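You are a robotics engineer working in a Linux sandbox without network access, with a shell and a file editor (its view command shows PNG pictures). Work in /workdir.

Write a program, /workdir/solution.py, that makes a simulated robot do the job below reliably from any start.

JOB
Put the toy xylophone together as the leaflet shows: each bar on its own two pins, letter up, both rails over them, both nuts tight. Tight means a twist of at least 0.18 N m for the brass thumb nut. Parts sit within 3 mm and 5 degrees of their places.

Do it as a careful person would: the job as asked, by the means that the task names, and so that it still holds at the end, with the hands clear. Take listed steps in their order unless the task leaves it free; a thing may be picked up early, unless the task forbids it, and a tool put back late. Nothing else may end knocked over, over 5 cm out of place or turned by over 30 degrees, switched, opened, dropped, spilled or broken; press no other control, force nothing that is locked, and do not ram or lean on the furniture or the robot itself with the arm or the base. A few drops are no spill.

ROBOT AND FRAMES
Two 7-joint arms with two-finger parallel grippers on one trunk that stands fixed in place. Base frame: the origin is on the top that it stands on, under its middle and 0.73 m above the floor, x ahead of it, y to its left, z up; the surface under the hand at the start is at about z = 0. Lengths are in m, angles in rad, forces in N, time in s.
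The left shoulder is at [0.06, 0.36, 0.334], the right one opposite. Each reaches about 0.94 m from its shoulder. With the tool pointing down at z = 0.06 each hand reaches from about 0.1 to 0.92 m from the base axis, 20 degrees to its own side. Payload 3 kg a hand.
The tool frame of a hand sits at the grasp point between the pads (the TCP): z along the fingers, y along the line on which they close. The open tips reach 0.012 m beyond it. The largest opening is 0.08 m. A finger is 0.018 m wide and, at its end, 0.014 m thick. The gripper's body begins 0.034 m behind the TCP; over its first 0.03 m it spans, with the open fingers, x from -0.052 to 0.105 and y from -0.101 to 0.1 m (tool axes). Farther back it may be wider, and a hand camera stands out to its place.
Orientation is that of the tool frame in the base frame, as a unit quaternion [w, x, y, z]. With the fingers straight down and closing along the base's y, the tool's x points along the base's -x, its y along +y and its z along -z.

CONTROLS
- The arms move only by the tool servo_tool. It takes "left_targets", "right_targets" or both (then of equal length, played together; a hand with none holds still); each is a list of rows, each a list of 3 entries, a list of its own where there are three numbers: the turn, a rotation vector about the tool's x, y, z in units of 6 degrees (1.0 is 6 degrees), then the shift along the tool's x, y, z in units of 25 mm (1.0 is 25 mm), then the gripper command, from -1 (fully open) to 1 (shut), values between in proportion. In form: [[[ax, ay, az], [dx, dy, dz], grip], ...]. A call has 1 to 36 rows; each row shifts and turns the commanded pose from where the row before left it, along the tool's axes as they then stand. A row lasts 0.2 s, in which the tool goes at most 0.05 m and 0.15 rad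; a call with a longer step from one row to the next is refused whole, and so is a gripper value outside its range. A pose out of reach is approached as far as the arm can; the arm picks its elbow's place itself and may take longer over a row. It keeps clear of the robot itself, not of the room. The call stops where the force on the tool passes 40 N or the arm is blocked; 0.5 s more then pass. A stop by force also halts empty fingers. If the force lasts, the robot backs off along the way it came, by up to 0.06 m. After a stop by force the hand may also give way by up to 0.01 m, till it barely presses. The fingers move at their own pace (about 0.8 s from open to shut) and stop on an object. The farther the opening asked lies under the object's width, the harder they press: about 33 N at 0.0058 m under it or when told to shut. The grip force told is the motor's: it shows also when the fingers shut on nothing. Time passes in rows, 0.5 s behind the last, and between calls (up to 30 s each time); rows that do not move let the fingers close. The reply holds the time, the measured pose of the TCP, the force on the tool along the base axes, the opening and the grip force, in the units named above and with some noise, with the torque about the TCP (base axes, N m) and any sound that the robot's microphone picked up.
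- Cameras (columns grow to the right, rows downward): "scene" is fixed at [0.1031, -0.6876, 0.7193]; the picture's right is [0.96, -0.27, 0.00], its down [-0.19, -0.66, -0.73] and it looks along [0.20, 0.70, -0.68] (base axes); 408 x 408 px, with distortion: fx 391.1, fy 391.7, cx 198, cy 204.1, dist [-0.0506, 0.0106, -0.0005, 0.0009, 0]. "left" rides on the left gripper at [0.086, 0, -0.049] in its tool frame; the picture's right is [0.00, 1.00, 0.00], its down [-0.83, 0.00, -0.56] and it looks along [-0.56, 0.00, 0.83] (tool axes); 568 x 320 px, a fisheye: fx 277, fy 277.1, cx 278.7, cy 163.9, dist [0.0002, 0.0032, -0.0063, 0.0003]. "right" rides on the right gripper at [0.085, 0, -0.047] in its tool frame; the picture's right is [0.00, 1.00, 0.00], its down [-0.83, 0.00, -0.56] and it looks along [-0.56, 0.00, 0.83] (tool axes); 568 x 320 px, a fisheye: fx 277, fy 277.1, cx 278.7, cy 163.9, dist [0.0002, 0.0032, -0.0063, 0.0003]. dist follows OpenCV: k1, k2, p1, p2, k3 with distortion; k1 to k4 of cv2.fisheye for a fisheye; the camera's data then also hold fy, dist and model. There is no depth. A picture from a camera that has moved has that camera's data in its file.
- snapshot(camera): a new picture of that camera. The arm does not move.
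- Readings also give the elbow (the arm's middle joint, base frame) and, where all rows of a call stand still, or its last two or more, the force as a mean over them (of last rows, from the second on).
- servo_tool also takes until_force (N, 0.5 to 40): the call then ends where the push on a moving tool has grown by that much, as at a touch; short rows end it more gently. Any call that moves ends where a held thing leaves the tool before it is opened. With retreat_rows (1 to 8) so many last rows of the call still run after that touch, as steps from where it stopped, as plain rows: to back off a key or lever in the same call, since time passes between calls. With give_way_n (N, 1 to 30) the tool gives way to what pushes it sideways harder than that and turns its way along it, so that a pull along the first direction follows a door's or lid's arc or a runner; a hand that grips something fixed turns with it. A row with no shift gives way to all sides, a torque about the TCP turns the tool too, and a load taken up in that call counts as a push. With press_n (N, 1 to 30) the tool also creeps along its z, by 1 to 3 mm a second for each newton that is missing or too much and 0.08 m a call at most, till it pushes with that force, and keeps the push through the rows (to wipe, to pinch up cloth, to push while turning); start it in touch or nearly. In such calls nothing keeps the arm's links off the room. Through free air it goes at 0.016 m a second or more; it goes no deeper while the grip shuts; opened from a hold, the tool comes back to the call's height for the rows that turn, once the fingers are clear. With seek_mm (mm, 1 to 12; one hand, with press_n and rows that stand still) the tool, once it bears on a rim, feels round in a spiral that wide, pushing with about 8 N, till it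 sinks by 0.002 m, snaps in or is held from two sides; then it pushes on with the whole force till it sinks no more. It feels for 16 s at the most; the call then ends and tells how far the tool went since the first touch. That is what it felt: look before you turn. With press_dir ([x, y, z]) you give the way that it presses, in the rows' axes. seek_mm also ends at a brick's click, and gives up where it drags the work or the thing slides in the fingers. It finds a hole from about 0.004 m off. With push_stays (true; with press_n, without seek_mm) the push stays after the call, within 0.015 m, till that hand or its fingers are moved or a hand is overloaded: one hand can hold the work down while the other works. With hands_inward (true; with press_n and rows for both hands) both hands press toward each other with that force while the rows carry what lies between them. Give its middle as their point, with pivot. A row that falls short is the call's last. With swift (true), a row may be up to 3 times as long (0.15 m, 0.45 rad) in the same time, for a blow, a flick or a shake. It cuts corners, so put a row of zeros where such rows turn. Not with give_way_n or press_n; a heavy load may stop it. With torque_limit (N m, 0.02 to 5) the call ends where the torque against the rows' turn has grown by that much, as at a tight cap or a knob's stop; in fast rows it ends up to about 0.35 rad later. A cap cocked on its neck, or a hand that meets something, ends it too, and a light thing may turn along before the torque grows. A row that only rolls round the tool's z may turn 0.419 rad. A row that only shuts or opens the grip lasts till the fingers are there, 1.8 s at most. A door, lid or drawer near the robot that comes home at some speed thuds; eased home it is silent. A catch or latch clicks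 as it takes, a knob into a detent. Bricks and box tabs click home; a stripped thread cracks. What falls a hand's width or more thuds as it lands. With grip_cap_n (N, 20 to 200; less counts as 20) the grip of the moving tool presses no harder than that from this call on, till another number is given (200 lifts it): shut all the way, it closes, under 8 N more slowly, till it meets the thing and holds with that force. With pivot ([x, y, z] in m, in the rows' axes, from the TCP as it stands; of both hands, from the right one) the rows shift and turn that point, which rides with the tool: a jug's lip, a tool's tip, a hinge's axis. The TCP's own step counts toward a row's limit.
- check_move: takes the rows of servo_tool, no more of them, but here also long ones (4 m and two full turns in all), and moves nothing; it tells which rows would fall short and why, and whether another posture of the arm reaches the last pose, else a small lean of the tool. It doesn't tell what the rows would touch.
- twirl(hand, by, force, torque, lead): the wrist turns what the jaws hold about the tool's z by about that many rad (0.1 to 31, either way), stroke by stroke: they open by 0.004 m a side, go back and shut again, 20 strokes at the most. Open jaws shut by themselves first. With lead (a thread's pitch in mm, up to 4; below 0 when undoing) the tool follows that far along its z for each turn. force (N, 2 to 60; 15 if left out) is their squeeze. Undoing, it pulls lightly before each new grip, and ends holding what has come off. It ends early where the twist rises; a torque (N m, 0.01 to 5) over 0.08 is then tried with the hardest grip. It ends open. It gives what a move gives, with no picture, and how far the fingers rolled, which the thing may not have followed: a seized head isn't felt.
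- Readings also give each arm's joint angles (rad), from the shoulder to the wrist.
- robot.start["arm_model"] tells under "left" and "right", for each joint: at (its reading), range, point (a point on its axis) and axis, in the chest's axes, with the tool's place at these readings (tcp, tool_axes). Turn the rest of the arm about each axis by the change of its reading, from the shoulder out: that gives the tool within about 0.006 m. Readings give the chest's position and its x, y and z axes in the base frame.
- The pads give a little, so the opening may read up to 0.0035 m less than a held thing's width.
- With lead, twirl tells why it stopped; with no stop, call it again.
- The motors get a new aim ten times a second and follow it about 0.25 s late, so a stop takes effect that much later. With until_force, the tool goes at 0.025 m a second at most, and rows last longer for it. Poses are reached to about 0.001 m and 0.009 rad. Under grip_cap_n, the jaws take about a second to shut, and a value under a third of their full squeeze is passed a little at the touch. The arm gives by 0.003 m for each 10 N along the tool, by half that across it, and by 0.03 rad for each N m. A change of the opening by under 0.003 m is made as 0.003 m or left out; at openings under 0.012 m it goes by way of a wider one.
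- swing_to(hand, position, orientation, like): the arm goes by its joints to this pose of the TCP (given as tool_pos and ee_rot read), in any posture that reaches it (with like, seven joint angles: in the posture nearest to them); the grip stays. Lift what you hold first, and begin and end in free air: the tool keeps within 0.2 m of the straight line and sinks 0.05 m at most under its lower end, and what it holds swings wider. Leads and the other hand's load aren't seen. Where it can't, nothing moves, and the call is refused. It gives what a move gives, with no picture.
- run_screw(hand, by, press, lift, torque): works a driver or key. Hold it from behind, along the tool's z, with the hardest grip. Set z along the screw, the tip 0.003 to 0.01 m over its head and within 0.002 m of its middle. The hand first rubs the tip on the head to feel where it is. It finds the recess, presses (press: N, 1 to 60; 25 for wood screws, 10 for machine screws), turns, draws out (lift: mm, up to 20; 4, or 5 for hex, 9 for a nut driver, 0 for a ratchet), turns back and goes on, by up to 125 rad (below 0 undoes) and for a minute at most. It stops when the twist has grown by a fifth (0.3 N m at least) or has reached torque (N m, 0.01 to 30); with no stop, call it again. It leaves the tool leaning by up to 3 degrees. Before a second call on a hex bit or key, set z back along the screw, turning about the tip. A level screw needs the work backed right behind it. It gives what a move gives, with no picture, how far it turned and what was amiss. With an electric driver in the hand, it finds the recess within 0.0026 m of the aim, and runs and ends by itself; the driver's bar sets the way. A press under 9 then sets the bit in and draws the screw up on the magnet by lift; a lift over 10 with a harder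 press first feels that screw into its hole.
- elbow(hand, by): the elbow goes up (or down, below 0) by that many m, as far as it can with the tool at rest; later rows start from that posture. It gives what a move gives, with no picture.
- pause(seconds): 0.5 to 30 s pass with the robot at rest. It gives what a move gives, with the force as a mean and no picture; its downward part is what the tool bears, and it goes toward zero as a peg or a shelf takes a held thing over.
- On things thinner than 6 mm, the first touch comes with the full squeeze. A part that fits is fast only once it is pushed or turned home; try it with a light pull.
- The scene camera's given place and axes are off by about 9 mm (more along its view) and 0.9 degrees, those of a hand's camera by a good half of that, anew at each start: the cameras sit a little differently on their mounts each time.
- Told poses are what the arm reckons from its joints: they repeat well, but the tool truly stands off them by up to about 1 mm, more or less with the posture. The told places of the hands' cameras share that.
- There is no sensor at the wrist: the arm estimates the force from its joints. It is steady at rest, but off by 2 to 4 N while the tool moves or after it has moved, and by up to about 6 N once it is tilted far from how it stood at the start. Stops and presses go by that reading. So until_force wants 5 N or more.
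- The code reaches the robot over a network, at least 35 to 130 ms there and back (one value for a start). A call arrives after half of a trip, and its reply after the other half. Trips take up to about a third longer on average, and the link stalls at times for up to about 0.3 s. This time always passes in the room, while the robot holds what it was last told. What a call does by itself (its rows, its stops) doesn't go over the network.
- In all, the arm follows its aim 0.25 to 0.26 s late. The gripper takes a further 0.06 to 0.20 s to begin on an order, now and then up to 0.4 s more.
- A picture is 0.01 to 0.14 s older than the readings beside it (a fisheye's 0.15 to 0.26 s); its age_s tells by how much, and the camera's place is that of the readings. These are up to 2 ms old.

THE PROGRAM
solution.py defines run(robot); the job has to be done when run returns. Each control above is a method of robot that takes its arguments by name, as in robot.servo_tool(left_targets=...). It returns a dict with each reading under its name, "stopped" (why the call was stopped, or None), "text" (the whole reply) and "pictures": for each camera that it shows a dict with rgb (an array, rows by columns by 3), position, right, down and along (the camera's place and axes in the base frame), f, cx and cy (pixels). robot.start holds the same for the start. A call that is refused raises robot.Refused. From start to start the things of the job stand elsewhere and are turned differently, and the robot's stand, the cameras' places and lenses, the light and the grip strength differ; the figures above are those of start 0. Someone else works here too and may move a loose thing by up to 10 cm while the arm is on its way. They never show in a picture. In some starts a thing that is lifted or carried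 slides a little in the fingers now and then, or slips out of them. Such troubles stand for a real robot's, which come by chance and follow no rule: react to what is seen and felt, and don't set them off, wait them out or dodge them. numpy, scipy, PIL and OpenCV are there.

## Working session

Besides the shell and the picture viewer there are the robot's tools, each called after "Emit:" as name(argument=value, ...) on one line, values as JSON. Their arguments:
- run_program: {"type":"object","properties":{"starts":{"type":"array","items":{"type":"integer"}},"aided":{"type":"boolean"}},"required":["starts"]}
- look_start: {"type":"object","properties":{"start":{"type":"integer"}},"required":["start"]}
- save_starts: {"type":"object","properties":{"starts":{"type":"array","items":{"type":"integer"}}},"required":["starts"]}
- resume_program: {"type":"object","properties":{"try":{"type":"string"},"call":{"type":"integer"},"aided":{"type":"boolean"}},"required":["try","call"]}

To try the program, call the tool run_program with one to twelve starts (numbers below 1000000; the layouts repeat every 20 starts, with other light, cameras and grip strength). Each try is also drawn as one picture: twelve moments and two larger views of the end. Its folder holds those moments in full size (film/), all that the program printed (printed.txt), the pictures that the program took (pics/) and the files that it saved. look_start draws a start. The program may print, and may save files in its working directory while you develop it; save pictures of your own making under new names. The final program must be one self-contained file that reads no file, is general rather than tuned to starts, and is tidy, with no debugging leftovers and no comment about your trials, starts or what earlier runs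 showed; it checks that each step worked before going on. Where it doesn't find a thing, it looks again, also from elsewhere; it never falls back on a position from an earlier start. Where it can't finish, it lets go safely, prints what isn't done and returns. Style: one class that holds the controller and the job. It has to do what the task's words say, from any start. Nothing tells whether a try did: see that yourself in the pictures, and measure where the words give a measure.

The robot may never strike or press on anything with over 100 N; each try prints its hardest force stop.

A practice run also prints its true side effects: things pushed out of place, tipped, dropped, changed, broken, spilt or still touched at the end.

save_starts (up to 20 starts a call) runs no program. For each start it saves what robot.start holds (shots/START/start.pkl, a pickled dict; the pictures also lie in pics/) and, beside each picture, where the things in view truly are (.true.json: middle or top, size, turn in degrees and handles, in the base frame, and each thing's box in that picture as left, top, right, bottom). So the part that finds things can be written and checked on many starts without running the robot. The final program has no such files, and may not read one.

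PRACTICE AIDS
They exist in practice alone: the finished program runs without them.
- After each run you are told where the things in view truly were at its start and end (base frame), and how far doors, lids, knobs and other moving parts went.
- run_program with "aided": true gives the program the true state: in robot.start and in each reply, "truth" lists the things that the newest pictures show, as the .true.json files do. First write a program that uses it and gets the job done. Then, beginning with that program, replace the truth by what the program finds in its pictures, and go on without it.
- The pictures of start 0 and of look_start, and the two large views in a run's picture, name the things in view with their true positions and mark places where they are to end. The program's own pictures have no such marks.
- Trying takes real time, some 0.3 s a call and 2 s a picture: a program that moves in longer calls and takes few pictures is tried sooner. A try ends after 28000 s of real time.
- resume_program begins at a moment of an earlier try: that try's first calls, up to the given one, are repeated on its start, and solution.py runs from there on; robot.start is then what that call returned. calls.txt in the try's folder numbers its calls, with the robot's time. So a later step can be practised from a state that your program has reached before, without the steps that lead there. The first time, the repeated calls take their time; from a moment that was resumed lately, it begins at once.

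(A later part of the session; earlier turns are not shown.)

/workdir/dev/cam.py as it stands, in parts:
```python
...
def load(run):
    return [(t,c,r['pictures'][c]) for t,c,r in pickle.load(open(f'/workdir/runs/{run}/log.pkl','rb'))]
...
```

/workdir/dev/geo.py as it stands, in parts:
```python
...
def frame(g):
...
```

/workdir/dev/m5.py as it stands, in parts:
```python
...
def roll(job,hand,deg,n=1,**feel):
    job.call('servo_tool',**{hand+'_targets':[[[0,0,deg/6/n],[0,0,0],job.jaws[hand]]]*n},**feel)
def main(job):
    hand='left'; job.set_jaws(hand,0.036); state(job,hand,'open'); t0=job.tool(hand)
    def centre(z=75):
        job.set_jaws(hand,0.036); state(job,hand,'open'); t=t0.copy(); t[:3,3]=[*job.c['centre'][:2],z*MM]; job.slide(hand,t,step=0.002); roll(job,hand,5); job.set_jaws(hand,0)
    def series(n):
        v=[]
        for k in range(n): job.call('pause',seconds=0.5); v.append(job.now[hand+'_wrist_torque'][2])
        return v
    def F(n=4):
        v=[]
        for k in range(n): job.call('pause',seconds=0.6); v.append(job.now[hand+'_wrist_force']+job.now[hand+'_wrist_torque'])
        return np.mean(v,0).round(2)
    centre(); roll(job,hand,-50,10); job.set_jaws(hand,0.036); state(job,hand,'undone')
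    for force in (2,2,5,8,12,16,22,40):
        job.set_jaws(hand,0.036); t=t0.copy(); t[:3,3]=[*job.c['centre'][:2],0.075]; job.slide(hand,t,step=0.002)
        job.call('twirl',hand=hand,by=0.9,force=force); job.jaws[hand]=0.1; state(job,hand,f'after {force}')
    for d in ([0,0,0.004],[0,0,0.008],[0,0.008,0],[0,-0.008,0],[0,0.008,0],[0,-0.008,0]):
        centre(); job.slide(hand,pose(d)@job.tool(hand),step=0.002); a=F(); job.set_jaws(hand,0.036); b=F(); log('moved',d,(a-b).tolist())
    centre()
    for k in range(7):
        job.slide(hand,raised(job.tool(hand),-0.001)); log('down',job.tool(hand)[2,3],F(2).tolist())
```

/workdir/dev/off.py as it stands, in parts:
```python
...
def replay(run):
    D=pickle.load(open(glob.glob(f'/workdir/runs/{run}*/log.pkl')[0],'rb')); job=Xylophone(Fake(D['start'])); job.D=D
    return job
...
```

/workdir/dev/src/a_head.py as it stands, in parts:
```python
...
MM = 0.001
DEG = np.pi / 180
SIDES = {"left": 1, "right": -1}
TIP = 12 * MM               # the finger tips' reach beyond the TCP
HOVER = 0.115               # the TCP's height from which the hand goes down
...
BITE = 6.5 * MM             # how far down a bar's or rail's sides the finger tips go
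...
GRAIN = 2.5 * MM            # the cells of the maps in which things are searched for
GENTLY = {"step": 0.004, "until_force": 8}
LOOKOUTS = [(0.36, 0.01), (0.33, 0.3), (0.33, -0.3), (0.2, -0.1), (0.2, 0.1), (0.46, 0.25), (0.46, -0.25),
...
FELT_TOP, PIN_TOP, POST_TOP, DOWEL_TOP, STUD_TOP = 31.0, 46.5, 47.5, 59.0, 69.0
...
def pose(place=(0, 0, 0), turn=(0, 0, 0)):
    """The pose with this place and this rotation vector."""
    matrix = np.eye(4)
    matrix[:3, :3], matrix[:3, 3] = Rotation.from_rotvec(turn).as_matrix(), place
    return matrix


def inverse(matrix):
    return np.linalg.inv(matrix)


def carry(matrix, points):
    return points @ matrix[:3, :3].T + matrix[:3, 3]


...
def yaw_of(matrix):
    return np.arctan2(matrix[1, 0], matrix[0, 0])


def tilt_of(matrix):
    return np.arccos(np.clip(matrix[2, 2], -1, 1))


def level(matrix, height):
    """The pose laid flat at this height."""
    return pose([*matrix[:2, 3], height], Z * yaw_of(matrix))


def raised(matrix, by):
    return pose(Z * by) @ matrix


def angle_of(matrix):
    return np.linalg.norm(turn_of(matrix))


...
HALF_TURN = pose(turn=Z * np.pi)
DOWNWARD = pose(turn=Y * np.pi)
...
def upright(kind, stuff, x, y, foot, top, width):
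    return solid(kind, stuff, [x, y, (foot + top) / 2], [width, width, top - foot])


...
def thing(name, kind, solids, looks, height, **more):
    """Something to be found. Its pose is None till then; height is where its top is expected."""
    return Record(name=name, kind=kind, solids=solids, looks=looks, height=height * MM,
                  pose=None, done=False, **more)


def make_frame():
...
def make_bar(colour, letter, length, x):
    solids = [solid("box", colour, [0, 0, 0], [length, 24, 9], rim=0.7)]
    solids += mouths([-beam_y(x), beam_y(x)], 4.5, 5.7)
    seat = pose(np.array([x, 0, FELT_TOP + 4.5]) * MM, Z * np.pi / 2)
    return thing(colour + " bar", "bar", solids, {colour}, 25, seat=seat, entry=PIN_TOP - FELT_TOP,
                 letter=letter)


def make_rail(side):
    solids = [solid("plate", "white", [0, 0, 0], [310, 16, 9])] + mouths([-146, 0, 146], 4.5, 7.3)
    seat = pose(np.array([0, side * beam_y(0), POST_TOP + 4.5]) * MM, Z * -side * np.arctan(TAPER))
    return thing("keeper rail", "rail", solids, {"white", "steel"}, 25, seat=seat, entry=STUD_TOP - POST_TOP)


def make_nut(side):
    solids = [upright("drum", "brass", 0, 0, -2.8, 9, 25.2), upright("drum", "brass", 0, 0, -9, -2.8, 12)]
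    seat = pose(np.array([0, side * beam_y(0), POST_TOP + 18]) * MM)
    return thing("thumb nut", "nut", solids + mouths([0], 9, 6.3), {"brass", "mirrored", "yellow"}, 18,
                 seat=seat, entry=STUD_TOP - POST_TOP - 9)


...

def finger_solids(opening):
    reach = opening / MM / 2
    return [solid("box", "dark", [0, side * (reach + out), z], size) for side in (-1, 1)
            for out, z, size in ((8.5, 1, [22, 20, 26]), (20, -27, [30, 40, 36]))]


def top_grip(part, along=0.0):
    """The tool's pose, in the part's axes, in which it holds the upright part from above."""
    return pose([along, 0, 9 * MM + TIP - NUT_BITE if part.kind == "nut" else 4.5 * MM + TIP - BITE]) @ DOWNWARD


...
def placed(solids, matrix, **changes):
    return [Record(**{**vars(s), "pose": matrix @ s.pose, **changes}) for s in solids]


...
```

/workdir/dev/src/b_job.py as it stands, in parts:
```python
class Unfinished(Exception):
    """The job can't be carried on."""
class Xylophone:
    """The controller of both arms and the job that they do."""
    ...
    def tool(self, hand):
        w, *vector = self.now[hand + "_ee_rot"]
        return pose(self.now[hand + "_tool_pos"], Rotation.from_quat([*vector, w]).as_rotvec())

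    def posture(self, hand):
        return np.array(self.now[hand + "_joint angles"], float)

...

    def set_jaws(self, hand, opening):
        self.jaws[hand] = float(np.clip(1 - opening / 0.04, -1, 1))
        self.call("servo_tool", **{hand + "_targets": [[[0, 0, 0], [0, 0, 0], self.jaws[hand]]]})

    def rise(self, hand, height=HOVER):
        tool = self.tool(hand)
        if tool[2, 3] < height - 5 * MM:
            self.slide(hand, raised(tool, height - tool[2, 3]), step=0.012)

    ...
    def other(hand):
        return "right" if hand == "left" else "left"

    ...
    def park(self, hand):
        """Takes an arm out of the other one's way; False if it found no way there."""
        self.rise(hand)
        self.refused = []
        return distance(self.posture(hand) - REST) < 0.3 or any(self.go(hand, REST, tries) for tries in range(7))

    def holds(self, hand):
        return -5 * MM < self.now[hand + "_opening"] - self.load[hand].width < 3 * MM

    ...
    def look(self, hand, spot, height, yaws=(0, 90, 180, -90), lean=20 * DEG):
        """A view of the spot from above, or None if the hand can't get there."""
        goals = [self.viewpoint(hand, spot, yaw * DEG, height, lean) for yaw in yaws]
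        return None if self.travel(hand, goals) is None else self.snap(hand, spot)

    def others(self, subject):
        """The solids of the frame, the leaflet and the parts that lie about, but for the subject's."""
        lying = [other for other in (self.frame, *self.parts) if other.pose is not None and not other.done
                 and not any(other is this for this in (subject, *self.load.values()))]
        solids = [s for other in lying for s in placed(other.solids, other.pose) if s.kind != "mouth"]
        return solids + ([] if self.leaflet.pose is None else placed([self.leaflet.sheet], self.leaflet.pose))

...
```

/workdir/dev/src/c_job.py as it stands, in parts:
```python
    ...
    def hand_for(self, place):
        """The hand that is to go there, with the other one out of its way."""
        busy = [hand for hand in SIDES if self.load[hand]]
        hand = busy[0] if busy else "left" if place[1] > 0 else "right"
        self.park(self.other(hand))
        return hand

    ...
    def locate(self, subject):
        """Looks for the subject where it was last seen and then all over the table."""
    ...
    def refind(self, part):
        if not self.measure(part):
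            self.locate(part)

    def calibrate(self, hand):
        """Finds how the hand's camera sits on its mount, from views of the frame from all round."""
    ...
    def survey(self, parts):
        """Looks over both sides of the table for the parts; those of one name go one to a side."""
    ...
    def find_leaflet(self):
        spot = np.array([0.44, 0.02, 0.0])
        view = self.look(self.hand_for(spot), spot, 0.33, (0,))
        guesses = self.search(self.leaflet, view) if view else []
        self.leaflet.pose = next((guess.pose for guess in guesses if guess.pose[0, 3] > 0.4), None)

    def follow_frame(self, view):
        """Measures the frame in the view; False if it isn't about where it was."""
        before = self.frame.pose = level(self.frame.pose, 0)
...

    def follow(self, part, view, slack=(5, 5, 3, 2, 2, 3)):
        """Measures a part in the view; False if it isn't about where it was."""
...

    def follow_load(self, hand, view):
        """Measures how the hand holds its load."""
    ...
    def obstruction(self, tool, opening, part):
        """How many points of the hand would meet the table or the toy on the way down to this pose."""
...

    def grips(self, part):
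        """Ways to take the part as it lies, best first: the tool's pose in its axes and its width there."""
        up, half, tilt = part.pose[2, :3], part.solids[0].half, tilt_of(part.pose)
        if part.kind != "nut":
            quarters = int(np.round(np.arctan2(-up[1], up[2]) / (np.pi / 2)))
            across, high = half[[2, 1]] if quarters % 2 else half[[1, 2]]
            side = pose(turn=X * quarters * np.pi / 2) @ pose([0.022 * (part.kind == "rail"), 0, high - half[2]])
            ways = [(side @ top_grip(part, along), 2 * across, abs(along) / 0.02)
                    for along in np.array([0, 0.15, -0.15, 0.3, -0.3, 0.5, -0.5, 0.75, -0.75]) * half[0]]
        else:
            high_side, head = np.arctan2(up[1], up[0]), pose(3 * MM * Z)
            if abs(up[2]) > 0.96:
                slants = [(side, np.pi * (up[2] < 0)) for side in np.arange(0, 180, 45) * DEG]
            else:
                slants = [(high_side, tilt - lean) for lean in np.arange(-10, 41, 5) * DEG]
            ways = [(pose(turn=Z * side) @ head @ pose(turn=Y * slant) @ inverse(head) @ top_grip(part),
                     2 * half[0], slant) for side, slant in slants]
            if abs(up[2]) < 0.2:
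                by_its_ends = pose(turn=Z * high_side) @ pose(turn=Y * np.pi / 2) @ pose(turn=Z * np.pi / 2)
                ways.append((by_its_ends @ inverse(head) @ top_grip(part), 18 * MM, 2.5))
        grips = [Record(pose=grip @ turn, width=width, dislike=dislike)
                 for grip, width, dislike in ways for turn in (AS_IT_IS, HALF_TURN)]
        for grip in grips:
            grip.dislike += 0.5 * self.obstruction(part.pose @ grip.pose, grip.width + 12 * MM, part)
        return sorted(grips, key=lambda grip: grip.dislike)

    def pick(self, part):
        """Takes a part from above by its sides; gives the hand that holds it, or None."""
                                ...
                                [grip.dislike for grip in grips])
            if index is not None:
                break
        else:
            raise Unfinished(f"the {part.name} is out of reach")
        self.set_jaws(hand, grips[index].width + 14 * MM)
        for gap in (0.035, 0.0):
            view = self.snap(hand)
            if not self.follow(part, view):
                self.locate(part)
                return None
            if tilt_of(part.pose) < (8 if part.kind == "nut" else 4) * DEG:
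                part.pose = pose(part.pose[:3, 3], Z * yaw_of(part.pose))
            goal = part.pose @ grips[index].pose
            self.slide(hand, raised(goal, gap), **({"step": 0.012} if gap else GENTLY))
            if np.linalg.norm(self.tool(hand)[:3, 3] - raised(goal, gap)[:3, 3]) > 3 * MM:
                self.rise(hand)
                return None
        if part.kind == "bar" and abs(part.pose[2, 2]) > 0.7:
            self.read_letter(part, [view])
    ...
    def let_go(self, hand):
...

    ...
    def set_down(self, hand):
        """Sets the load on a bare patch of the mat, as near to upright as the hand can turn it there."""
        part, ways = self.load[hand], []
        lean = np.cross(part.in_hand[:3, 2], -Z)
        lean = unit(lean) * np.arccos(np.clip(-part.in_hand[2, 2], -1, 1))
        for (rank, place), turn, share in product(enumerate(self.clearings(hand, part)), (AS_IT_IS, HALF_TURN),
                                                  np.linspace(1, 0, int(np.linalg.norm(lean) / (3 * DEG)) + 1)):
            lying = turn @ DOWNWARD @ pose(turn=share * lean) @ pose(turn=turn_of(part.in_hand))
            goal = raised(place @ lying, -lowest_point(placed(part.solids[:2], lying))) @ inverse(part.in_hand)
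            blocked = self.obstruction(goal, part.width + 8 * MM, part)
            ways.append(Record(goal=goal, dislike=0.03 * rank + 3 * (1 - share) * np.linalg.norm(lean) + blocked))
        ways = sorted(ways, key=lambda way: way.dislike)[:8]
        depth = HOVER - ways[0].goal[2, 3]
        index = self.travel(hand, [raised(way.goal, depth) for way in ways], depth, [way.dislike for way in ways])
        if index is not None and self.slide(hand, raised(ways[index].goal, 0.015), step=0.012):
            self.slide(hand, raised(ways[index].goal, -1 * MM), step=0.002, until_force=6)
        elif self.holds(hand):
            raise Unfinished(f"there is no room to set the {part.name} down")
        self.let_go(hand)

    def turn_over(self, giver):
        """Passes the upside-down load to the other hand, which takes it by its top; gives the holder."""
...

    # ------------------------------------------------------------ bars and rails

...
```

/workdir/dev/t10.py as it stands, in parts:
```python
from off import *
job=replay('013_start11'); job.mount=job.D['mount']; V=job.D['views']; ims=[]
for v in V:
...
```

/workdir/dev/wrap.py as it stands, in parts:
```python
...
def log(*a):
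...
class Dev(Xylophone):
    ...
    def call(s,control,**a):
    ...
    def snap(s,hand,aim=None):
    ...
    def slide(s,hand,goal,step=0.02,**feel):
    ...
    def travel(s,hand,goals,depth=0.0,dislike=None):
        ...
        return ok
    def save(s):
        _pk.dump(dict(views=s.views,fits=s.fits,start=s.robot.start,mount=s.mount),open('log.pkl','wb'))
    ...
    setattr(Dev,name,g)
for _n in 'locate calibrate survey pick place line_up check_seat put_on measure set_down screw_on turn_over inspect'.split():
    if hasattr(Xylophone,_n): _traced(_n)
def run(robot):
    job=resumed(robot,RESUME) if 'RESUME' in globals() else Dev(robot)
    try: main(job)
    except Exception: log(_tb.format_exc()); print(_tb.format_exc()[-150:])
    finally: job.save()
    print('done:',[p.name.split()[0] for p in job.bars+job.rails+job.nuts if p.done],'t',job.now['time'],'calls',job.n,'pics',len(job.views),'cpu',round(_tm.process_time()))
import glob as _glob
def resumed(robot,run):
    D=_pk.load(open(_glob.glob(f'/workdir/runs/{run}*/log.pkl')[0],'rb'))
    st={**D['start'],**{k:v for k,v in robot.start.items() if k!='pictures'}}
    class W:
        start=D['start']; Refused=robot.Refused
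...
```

View /tmp/a.png

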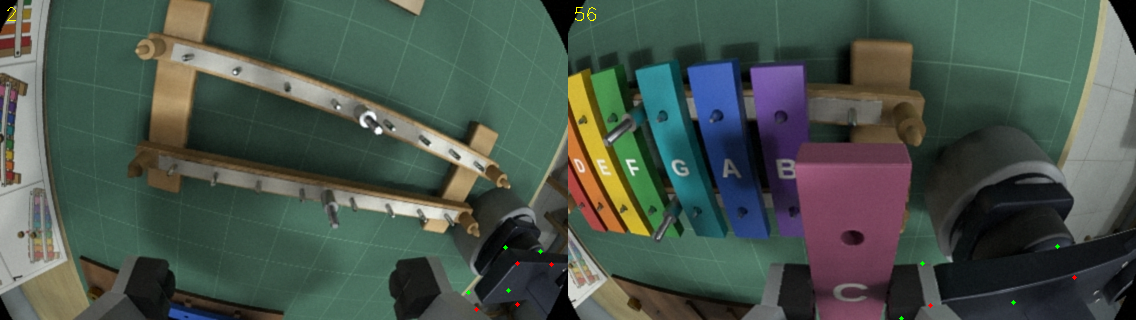

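```bash
cd /workdir/dev; cp -r src src_v2; python3 - <<'E'
def sub(f,a,b,n=1):
    s=open(f).read(); assert s.count(a)>=1,(f,a); open(f,'w').write(s.replace(a,b) if n==0 else s.replace(a,b,n))
A,B,C='src/a_head.py','src/b_job.py','src/c_job.py'
sub(A,'''GENTLY = {''','''RUN_DOWN = 3.6, 0.2         # a stroke's angle and the twist that ends it, while a nut runs free
MAKE_FAST = 0.8, 0.28       # and once it bears on its rail
GENTLY = {''')
sub(A,'''                  pose=None, done=False, **more)''','''                  pose=None, done=False, loose=kind == "nut", setbacks=0, **more)''')
sub(A,'''def finger_solids(opening):''','''MAST_FOOT = upright("rod", "dark", 0, 0, 0, 95, 70)


def finger_solids(opening):''')
sub(B,'''        """The solids of the frame, the leaflet and the parts that lie about, but for the subject's."""''','''        """The solids of all that is known to stand or lie on the table, but for the subject's."""''')
sub(B,'''        solids = [s for other in lying for s in placed(other.solids, other.pose) if s.kind != "mouth"]
''','''        solids = [MAST_FOOT] + [s for other in lying for s in placed(other.solids, other.pose) if s.kind != "mouth"]
''')
sub(B,'''    def set_jaws(self, hand, opening):''','''    def roll(self, hand, angle, step, **feel):
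        """Rolls the tool about its own z, clockwise for a thing below it."""
        count = int(np.ceil(abs(angle) / step - 1e-6))
        rows = [[[0, 0, angle / count / (6 * DEG)], [0, 0, 0], self.jaws[hand]]] * count
        return self.call("servo_tool", **{hand + "_targets": rows}, **feel)

    def room_to_roll(self, hand):
        arm = self.arms[hand]
        return abs(arm.limits[int(arm.axes[6] @ arm.tool[:3, 2] > 0), 6] - self.posture(hand)[6])

    def set_jaws(self, hand, opening):''')
sub(C,'''            ways = [(side @ top_grip(part, along), 2 * across, abs(along) / 0.02)
                    for along in np.array([0, 0.15, -0.15, 0.3, -0.3, 0.5, -0.5, 0.75, -0.75]) * half[0]]
''','''            ways = [(side @ top_grip(part, along), 2 * across, abs(along) / 0.02)
                    for along in np.linspace(-0.85, 0.85, 13) * half[0]]
''')
sub(C,'''                slants = [(side, np.pi * (up[2] < 0)) for side in np.arange(0, 180, 45) * DEG]
            else:
                slants = [(high_side, tilt - lean) for lean in np.arange(-10, 41, 5) * DEG]
            ways = [(pose(turn=Z * side) @ head @ pose(turn=Y * slant) @ inverse(head) @ top_grip(part),
                     2 * half[0], slant) for side, slant in slants]
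''','''                slants = [(side, np.pi * (up[2] < 0), 0) for side in np.arange(0, 180, 45) * DEG]
            else:
                slants = [(high_side + aside, tilt - lean, abs(aside))
                          for lean, aside in product(np.arange(-10, 41, 5) * DEG, np.arange(-24, 25, 12) * DEG)]
            ways = [(pose(turn=Z * side) @ head @ pose(turn=Y * slant) @ inverse(head) @ top_grip(part),
                     2 * half[0], abs(slant) + 0.5 * aside) for side, slant, aside in slants]
''')
sub(C,'''        for grip in grips:
            grip.dislike += 0.5 * self.obstruction(part.pose @ grip.pose, grip.width + 12 * MM, part)
''','''        release = raised(self.frame.pose @ part.seat, part.drop)
        for grip in grips:
            grip.dislike += 0.5 * self.obstruction(part.pose @ grip.pose, grip.width + 12 * MM, part)
            if part.kind == "bar" and up[2] > 0.7:
                grip.dislike += 0.3 * self.obstruction(release @ grip.pose, grip.width + 7 * MM, part)
            grip.dislike += self.chance.uniform(0, 0.4 * part.setbacks)
''')
sub(A,'''entry=PIN_TOP - FELT_TOP,
                 letter=letter)''','''letter=letter,
                 entry=(PIN_TOP - FELT_TOP) * MM, drop=BITE + 1.5 * MM)''')
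sub(A,'''25, seat=seat, entry=STUD_TOP - POST_TOP)''','''25, seat=seat,
                 entry=(STUD_TOP - POST_TOP) * MM, drop=1 * MM)''')
sub(A,'''seat=seat, entry=STUD_TOP - POST_TOP - 9)''','''seat=seat, entry=(STUD_TOP - POST_TOP - 9) * MM, drop=7.5 * MM)''')
sub(A,'''    """Something to be found. Its pose is None till then; height is where its top is expected."""''','''    """Something to be found. Its pose is None till then; height is where its top is expected.

    A part also has its seat on the frame, and the heights above that at which it meets its pins
    (entry) and at which the hand lets go of it (drop).
    """''')
sub(C,'''            if not self.follow(part, view):
                self.locate(part)
                return None
''','''            if not self.follow(part, view):
                self.rise(hand)
                return None
''')
sub(C,'''        elif self.holds(hand):
            raise Unfinished(f"there is no room to set the {part.name} down")
        self.let_go(hand)
''','''        elif self.holds(hand):
            self.slide(hand, raised(self.tool(hand), TIP - self.tool(hand)[2, 3]), **GENTLY)
        self.let_go(hand)
''')
s=open(C).read(); i=s.index('    # ------------------------------------------------------------ bars and rails')
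open(C,'w').write(s[:i])
open('src/d_job.py','w').write('''    # ------------------------------------------------------------ putting together

    @staticmethod
    def held_squarely(part):
        """Whether the part can go on its pins as it is held."""
        askew = tilt_of(DOWNWARD @ part.in_hand)
        return askew < (4 if part.kind == "nut" else 12) * DEG and abs(part.in_hand[0, 3]) < 0.055

    def line_up(self, hand, part):
        """Brings the load just over its pins; gives the tool's pose that would seat it, or None."""
        turns = {"bar": (0,), "rail": (0, 180), "nut": range(0, 360, 60)}[part.kind]
        seats = [part.seat @ pose(turn=Z * turn * DEG) for turn in turns]
        goals = [level(self.frame.pose, 0) @ seat @ inverse(part.in_hand) for seat in seats]
        depth = HOVER - goals[0][2, 3]
        index = self.travel(hand, [raised(goal, depth) for goal in goals], depth)
        if index is None:
            return None
        for gap in (15 * MM, 6 * MM, 2.5 * MM):
            view = self.snap(hand)
            if not self.holds(hand) or not self.follow_load(hand, view):
                return None
            if not self.follow_frame(view):
                self.locate(self.frame)
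                return None
            goal = self.frame.pose @ seats[index] @ inverse(part.in_hand)
            if not self.slide(hand, raised(goal, part.entry + gap), step=0.008):
                return None
        return goal

    def thread_on(self, hand, part, seated):
        """Lowers the load over its pins, and feels for a nut's stud; True if it has gone on."""
        self.slide(hand, raised(seated, part.drop), step=0.002, until_force=7)
        low_enough = seated[2, 3] + part.drop + 3 * MM
        if part.kind == "nut" and self.tool(hand)[2, 3] > low_enough and self.holds(hand):
            self.call("servo_tool", **{hand + "_targets": [[[0, 0, 0], [0, 0, 0], 1.0]] * 5}, press_n=8, seek_mm=3)
        return self.tool(hand)[2, 3] < low_enough

    def place(self, hand, part):
        """Leaves the load on its pins; False if it is lost on the way or has to be set down instead."""
        for _ in range(4):
            seated = self.line_up(hand, part)
            gone_on = seated is not None and self.thread_on(hand, part, seated)
            if gone_on or not self.holds(hand):
                self.let_go(hand)
                return gone_on
        self.set_down(hand)
        return False

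    def is_seated(self, part, above=0.0):
        """Whether the part was last seen in its place on the frame, or up to so much above it."""
        off = inverse(self.frame.pose @ part.seat) @ part.pose
        askew = tilt_of(off) / 2 if part.kind == "nut" else min(angle_of(off), angle_of(off @ HALF_TURN))
        return np.abs(off[:3, 3] - Z * np.clip(off[2, 3], 0, above)).max() < 2.5 * MM and askew < 4 * DEG

    def check_seat(self, part, view):
        """Finds where a part is that should be on its pins in this view."""
        if not self.follow_frame(view):
            self.locate(self.frame)
        last, part.pose = part.pose, self.frame.pose @ part.seat
        if not (self.follow(part, view) and self.is_seated(part, part.drop * part.loose)):
            part.pose = last
            self.refind(part)

    def grip_nut(self, hand, nut, angle):
        """Takes a fresh, centred grip on a nut on its stud, with room to turn it by the angle."""
        self.set_jaws(hand, nut.width + 12 * MM)
        lacking = angle + 0.9 - self.room_to_roll(hand)
        if lacking > 0:
            self.roll(hand, -lacking, 0.4)
        if not self.follow_frame(self.snap(hand)):
            return False
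        stud = (self.frame.pose @ nut.seat)[:3, 3]
        if not self.slide(hand, pose(stud, Z * (yaw_of(self.tool(hand)) + np.pi)) @ top_grip(nut), **GENTLY):
            return False
        self.set_jaws(hand, 0)
        return abs(self.now[hand + "_opening"] - nut.width) < 2 * MM

    def tighten(self, nut):
        """Screws a nut down its stud. It counts as tight once three strokes running end on their twist.

        The hand bears down on the nut as it turns, so that the frame can't turn along.
        """
        seat, firm = level(self.frame.pose, 0) @ nut.seat, 0
        hand, depth = self.hand_for(seat[:3, 3]), HOVER - (seat @ top_grip(nut))[2, 3]
        goals = [raised(seat @ pose(turn=Z * turn * DEG) @ top_grip(nut), depth) for turn in (0, 90, 180, 270)]
        if self.travel(hand, goals, depth) is None:
            raise Unfinished(f"the {nut.name} is out of reach on its stud")
        for _ in range(20):
            angle, twist = MAKE_FAST if firm else RUN_DOWN
            if firm == 3 or not self.grip_nut(hand, nut, angle):
                break
            self.roll(hand, angle, 0.1, press_n=8, torque_limit=twist)
            firm = firm + 1 if "torque" in (self.now["stopped"] or "") else 0
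        nut.loose, nut.pose = firm < 3, self.frame.pose @ nut.seat
        self.set_jaws(hand, nut.width + 12 * MM)
        self.rise(hand)
        self.check_seat(nut, self.snap(hand))

    def mark(self, part, done):
        """Parts that are done count as pieces of the frame."""
        part.done, bare = done, make_frame()
        if done:
            part.on_frame = level(inverse(self.frame.pose) @ part.pose, part.seat[2, 3])
        self.frame.solids, self.frame.looks = bare.solids, bare.looks
        for piece in (piece for piece in self.parts if piece.done):
            self.frame.solids += placed([s for s in piece.solids if s.kind != "mouth"], piece.on_frame, trust=0.25)
            self.frame.looks |= piece.looks

    def put_on(self, part):
        """Brings a part to its place, however it lies, and makes it fast if it is a nut."""
        if part.pose is None:
            self.locate(part)
        elif part.loose:
            self.refind(part)
        for _ in range(14):
            if self.is_seated(part) and not part.loose:
                self.mark(part, True)
                return
            if part.kind == "nut" and self.is_seated(part, part.drop):
                self.tighten(part)
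                continue
            hand, part.loose = self.pick(part), part.kind == "nut"
            if hand is None:
                part.setbacks += 1
            elif not self.held_squarely(part):
                self.set_down(self.turn_over(hand) if part.in_hand[2, 2] > 0.96 else hand)
            elif self.place(hand, part):
                self.check_seat(part, self.snap(hand))
                continue
            self.refind(part)
        raise Unfinished(f"the {part.name} can't be brought to its place")

    def inspect(self, parts):
        """Looks the frame over and puts back any of these parts that has left its place."""
        view = None
        for part in parts:
            middle = carry(self.frame.pose, 0.04 * Z)
            view = view or self.look(self.hand_for(middle), middle, 0.17, np.arange(90, 360, 180)
                                     + yaw_of(self.frame.pose) / DEG)
            if view is None:
                raise Unfinished("the frame is out of the hands' sight")
            self.mark(part, False)
            part.pose = self.frame.pose @ part.on_frame
            self.check_seat(part, view)
            view = view if self.is_seated(part) else None
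            self.put_on(part)

    def assemble(self):
        self.locate(self.frame)
        for hand in SIDES:
            self.calibrate(hand)
        self.find_leaflet()
        for parts in (self.bars, self.rails, self.nuts):
            self.survey(parts)
            for part in parts:
                self.put_on(part)
            self.inspect(parts)

    def clear_hands(self):
        for hand in SIDES:
            if self.load[hand]:
                self.set_down(hand)
        for hand in SIDES:
            self.set_jaws(hand, 0.04)
            self.park(hand)
''')
open('src/e_run.py','w').write('''

def run(robot):
    job = Xylophone(robot)
    try:
        job.assemble()
        print("The xylophone is put together.")
    except (Unfinished, robot.Refused) as trouble:
        print(f"Stopped: {trouble}. Not done: {', '.join(part.name for part in job.parts if not part.done)}.")
    job.clear_hands()
''')
sub('wrap.py',"screw_on turn_over inspect","tighten turn_over inspect")
sub('wrap.py',"    def save(s):","""    def roll(s,hand,angle,step,**feel):
        y=yaw_of(s.tool(hand)); ok=super().roll(hand,angle,step,**feel)
        if feel: log('  '*s.depth,'ROLL',angle,feel,f'went {((y-yaw_of(s.tool(hand)))/DEG+20)%360-20:.0f}',s.tool(hand)[:3,3]*1000,'F',s.now[hand+'_wrist_force'],'grip',s.now[hand+'_grasp_force'],'q',s.posture(hand))
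        return ok
    def save(s):""")
open('m6.py','w').write('''def main(job):
    try: job.assemble()
    except (Unfinished, job.robot.Refused) as e: print('STOPPED',e); log('UNFINISHED',e)
    job.clear_hands()
''')
E
cat > t11.py <<'E'
from off import *
job=replay('013_start15'); f=job.D['fits'][-1]; job.frame.pose=f['frame']; job.frame.solids=f['solids']; job.leaflet.pose=pose([0.505,0.034,0],Z*DEG)
n=job.nuts[0]
for p,r in (([473.3,182.2,12.7],[71.9,67.3,-72.1]),([383.6,140.9,13.1],[110,29.4,-110.8]),([397.6,142.4,12.6],[-126.9,1.7,125.5])):
    n.pose=pose(np.array(p)*MM,np.array(r)*DEG); t=time.time(); G=job.grips(n); print(time.time()-t,n.pose[:3,2])
    for g in G[:4]: print('  ',round(g.dislike,2),g.width,round(180-tilt_of(g.pose)/DEG),(n.pose@g.pose)[:3,2])
job=replay('013_start11'); f=job.D['fits'][-1]; job.frame.pose=f['frame']; job.frame.solids=f['solids']
for b in job.bars[-3:]+job.bars[:1]:
    b.pose=pose([0.293,0.325,0.021],Z*np.pi); job.frame.solids=[s for s in f['solids'] if s.stuff!=b.name.split()[0]]
    print(b.name,[(round(g.dislike,1),round(g.pose[0,3]*1000),round(g.pose[0,0])) for g in job.grips(b)[:6]])
E
python3 t11.py
```

```text
0.6273541450500488 [-0.07 -1.    0.  ]
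   3.5 0.018000000000000002 90 [-0. -0. -1.]
   20.08 0.0252 85 [ 0.21  0.07 -0.97]
   21.17 0.0252 90 [ 0.21 -0.01 -0.98]
   21.26 0.0252 95 [ 0.2  -0.1  -0.97]
0.63022780418396 [-0.87 -0.5   0.01]
   1.58 0.0252 85 [ 0.18 -0.14 -0.97]
   1.67 0.0252 90 [ 0.1  -0.18 -0.98]
   1.67 0.0252 90 [ 0.1  -0.18 -0.98]
   1.76 0.0252 95 [ 0.03 -0.22 -0.97]
0.6357576847076416 [-1.    0.03 -0.01]
   1.69 0.0252 91 [-0.01 -0.21 -0.98]
   1.69 0.0252 91 [-0.01 -0.21 -0.98]
   2.5 0.018000000000000002 90 [ 0.01 -0.   -1.  ]
   2.6 0.0252 86 [ 0.08 -0.21 -0.97]
blue bar [(np.float64(0.0), 0, -1), (np.float64(0.0), 0, 1), (np.float64(0.4), -8, -1), (np.float64(0.4), -8, 1), (np.float64(0.4), 8, -1), (np.float64(0.4), 8, 1)]
purple bar [(np.float64(0.0), 0, -1), (np.float64(0.0), 0, 1), (np.float64(0.4), -8, -1), (np.float64(0.4), -8, 1), (np.float64(0.4), 8, -1), (np.float64(0.4), 8, 1)]
pink bar [(np.float64(2.1), 43, -1), (np.float64(2.7), 43, 1), (np.float64(2.8), 7, -1), (np.float64(3.6), 0, -1), (np.float64(3.7), 14, -1), (np.float64(4.2), 36, -1)]
red bar [(np.float64(0.0), 0, -1), (np.float64(0.0), 0, 1), (np.float64(0.5), -11, -1), (np.float64(0.5), -11, 1), (np.float64(0.5), 11, -1), (np.float64(0.5), 11, 1)]
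```

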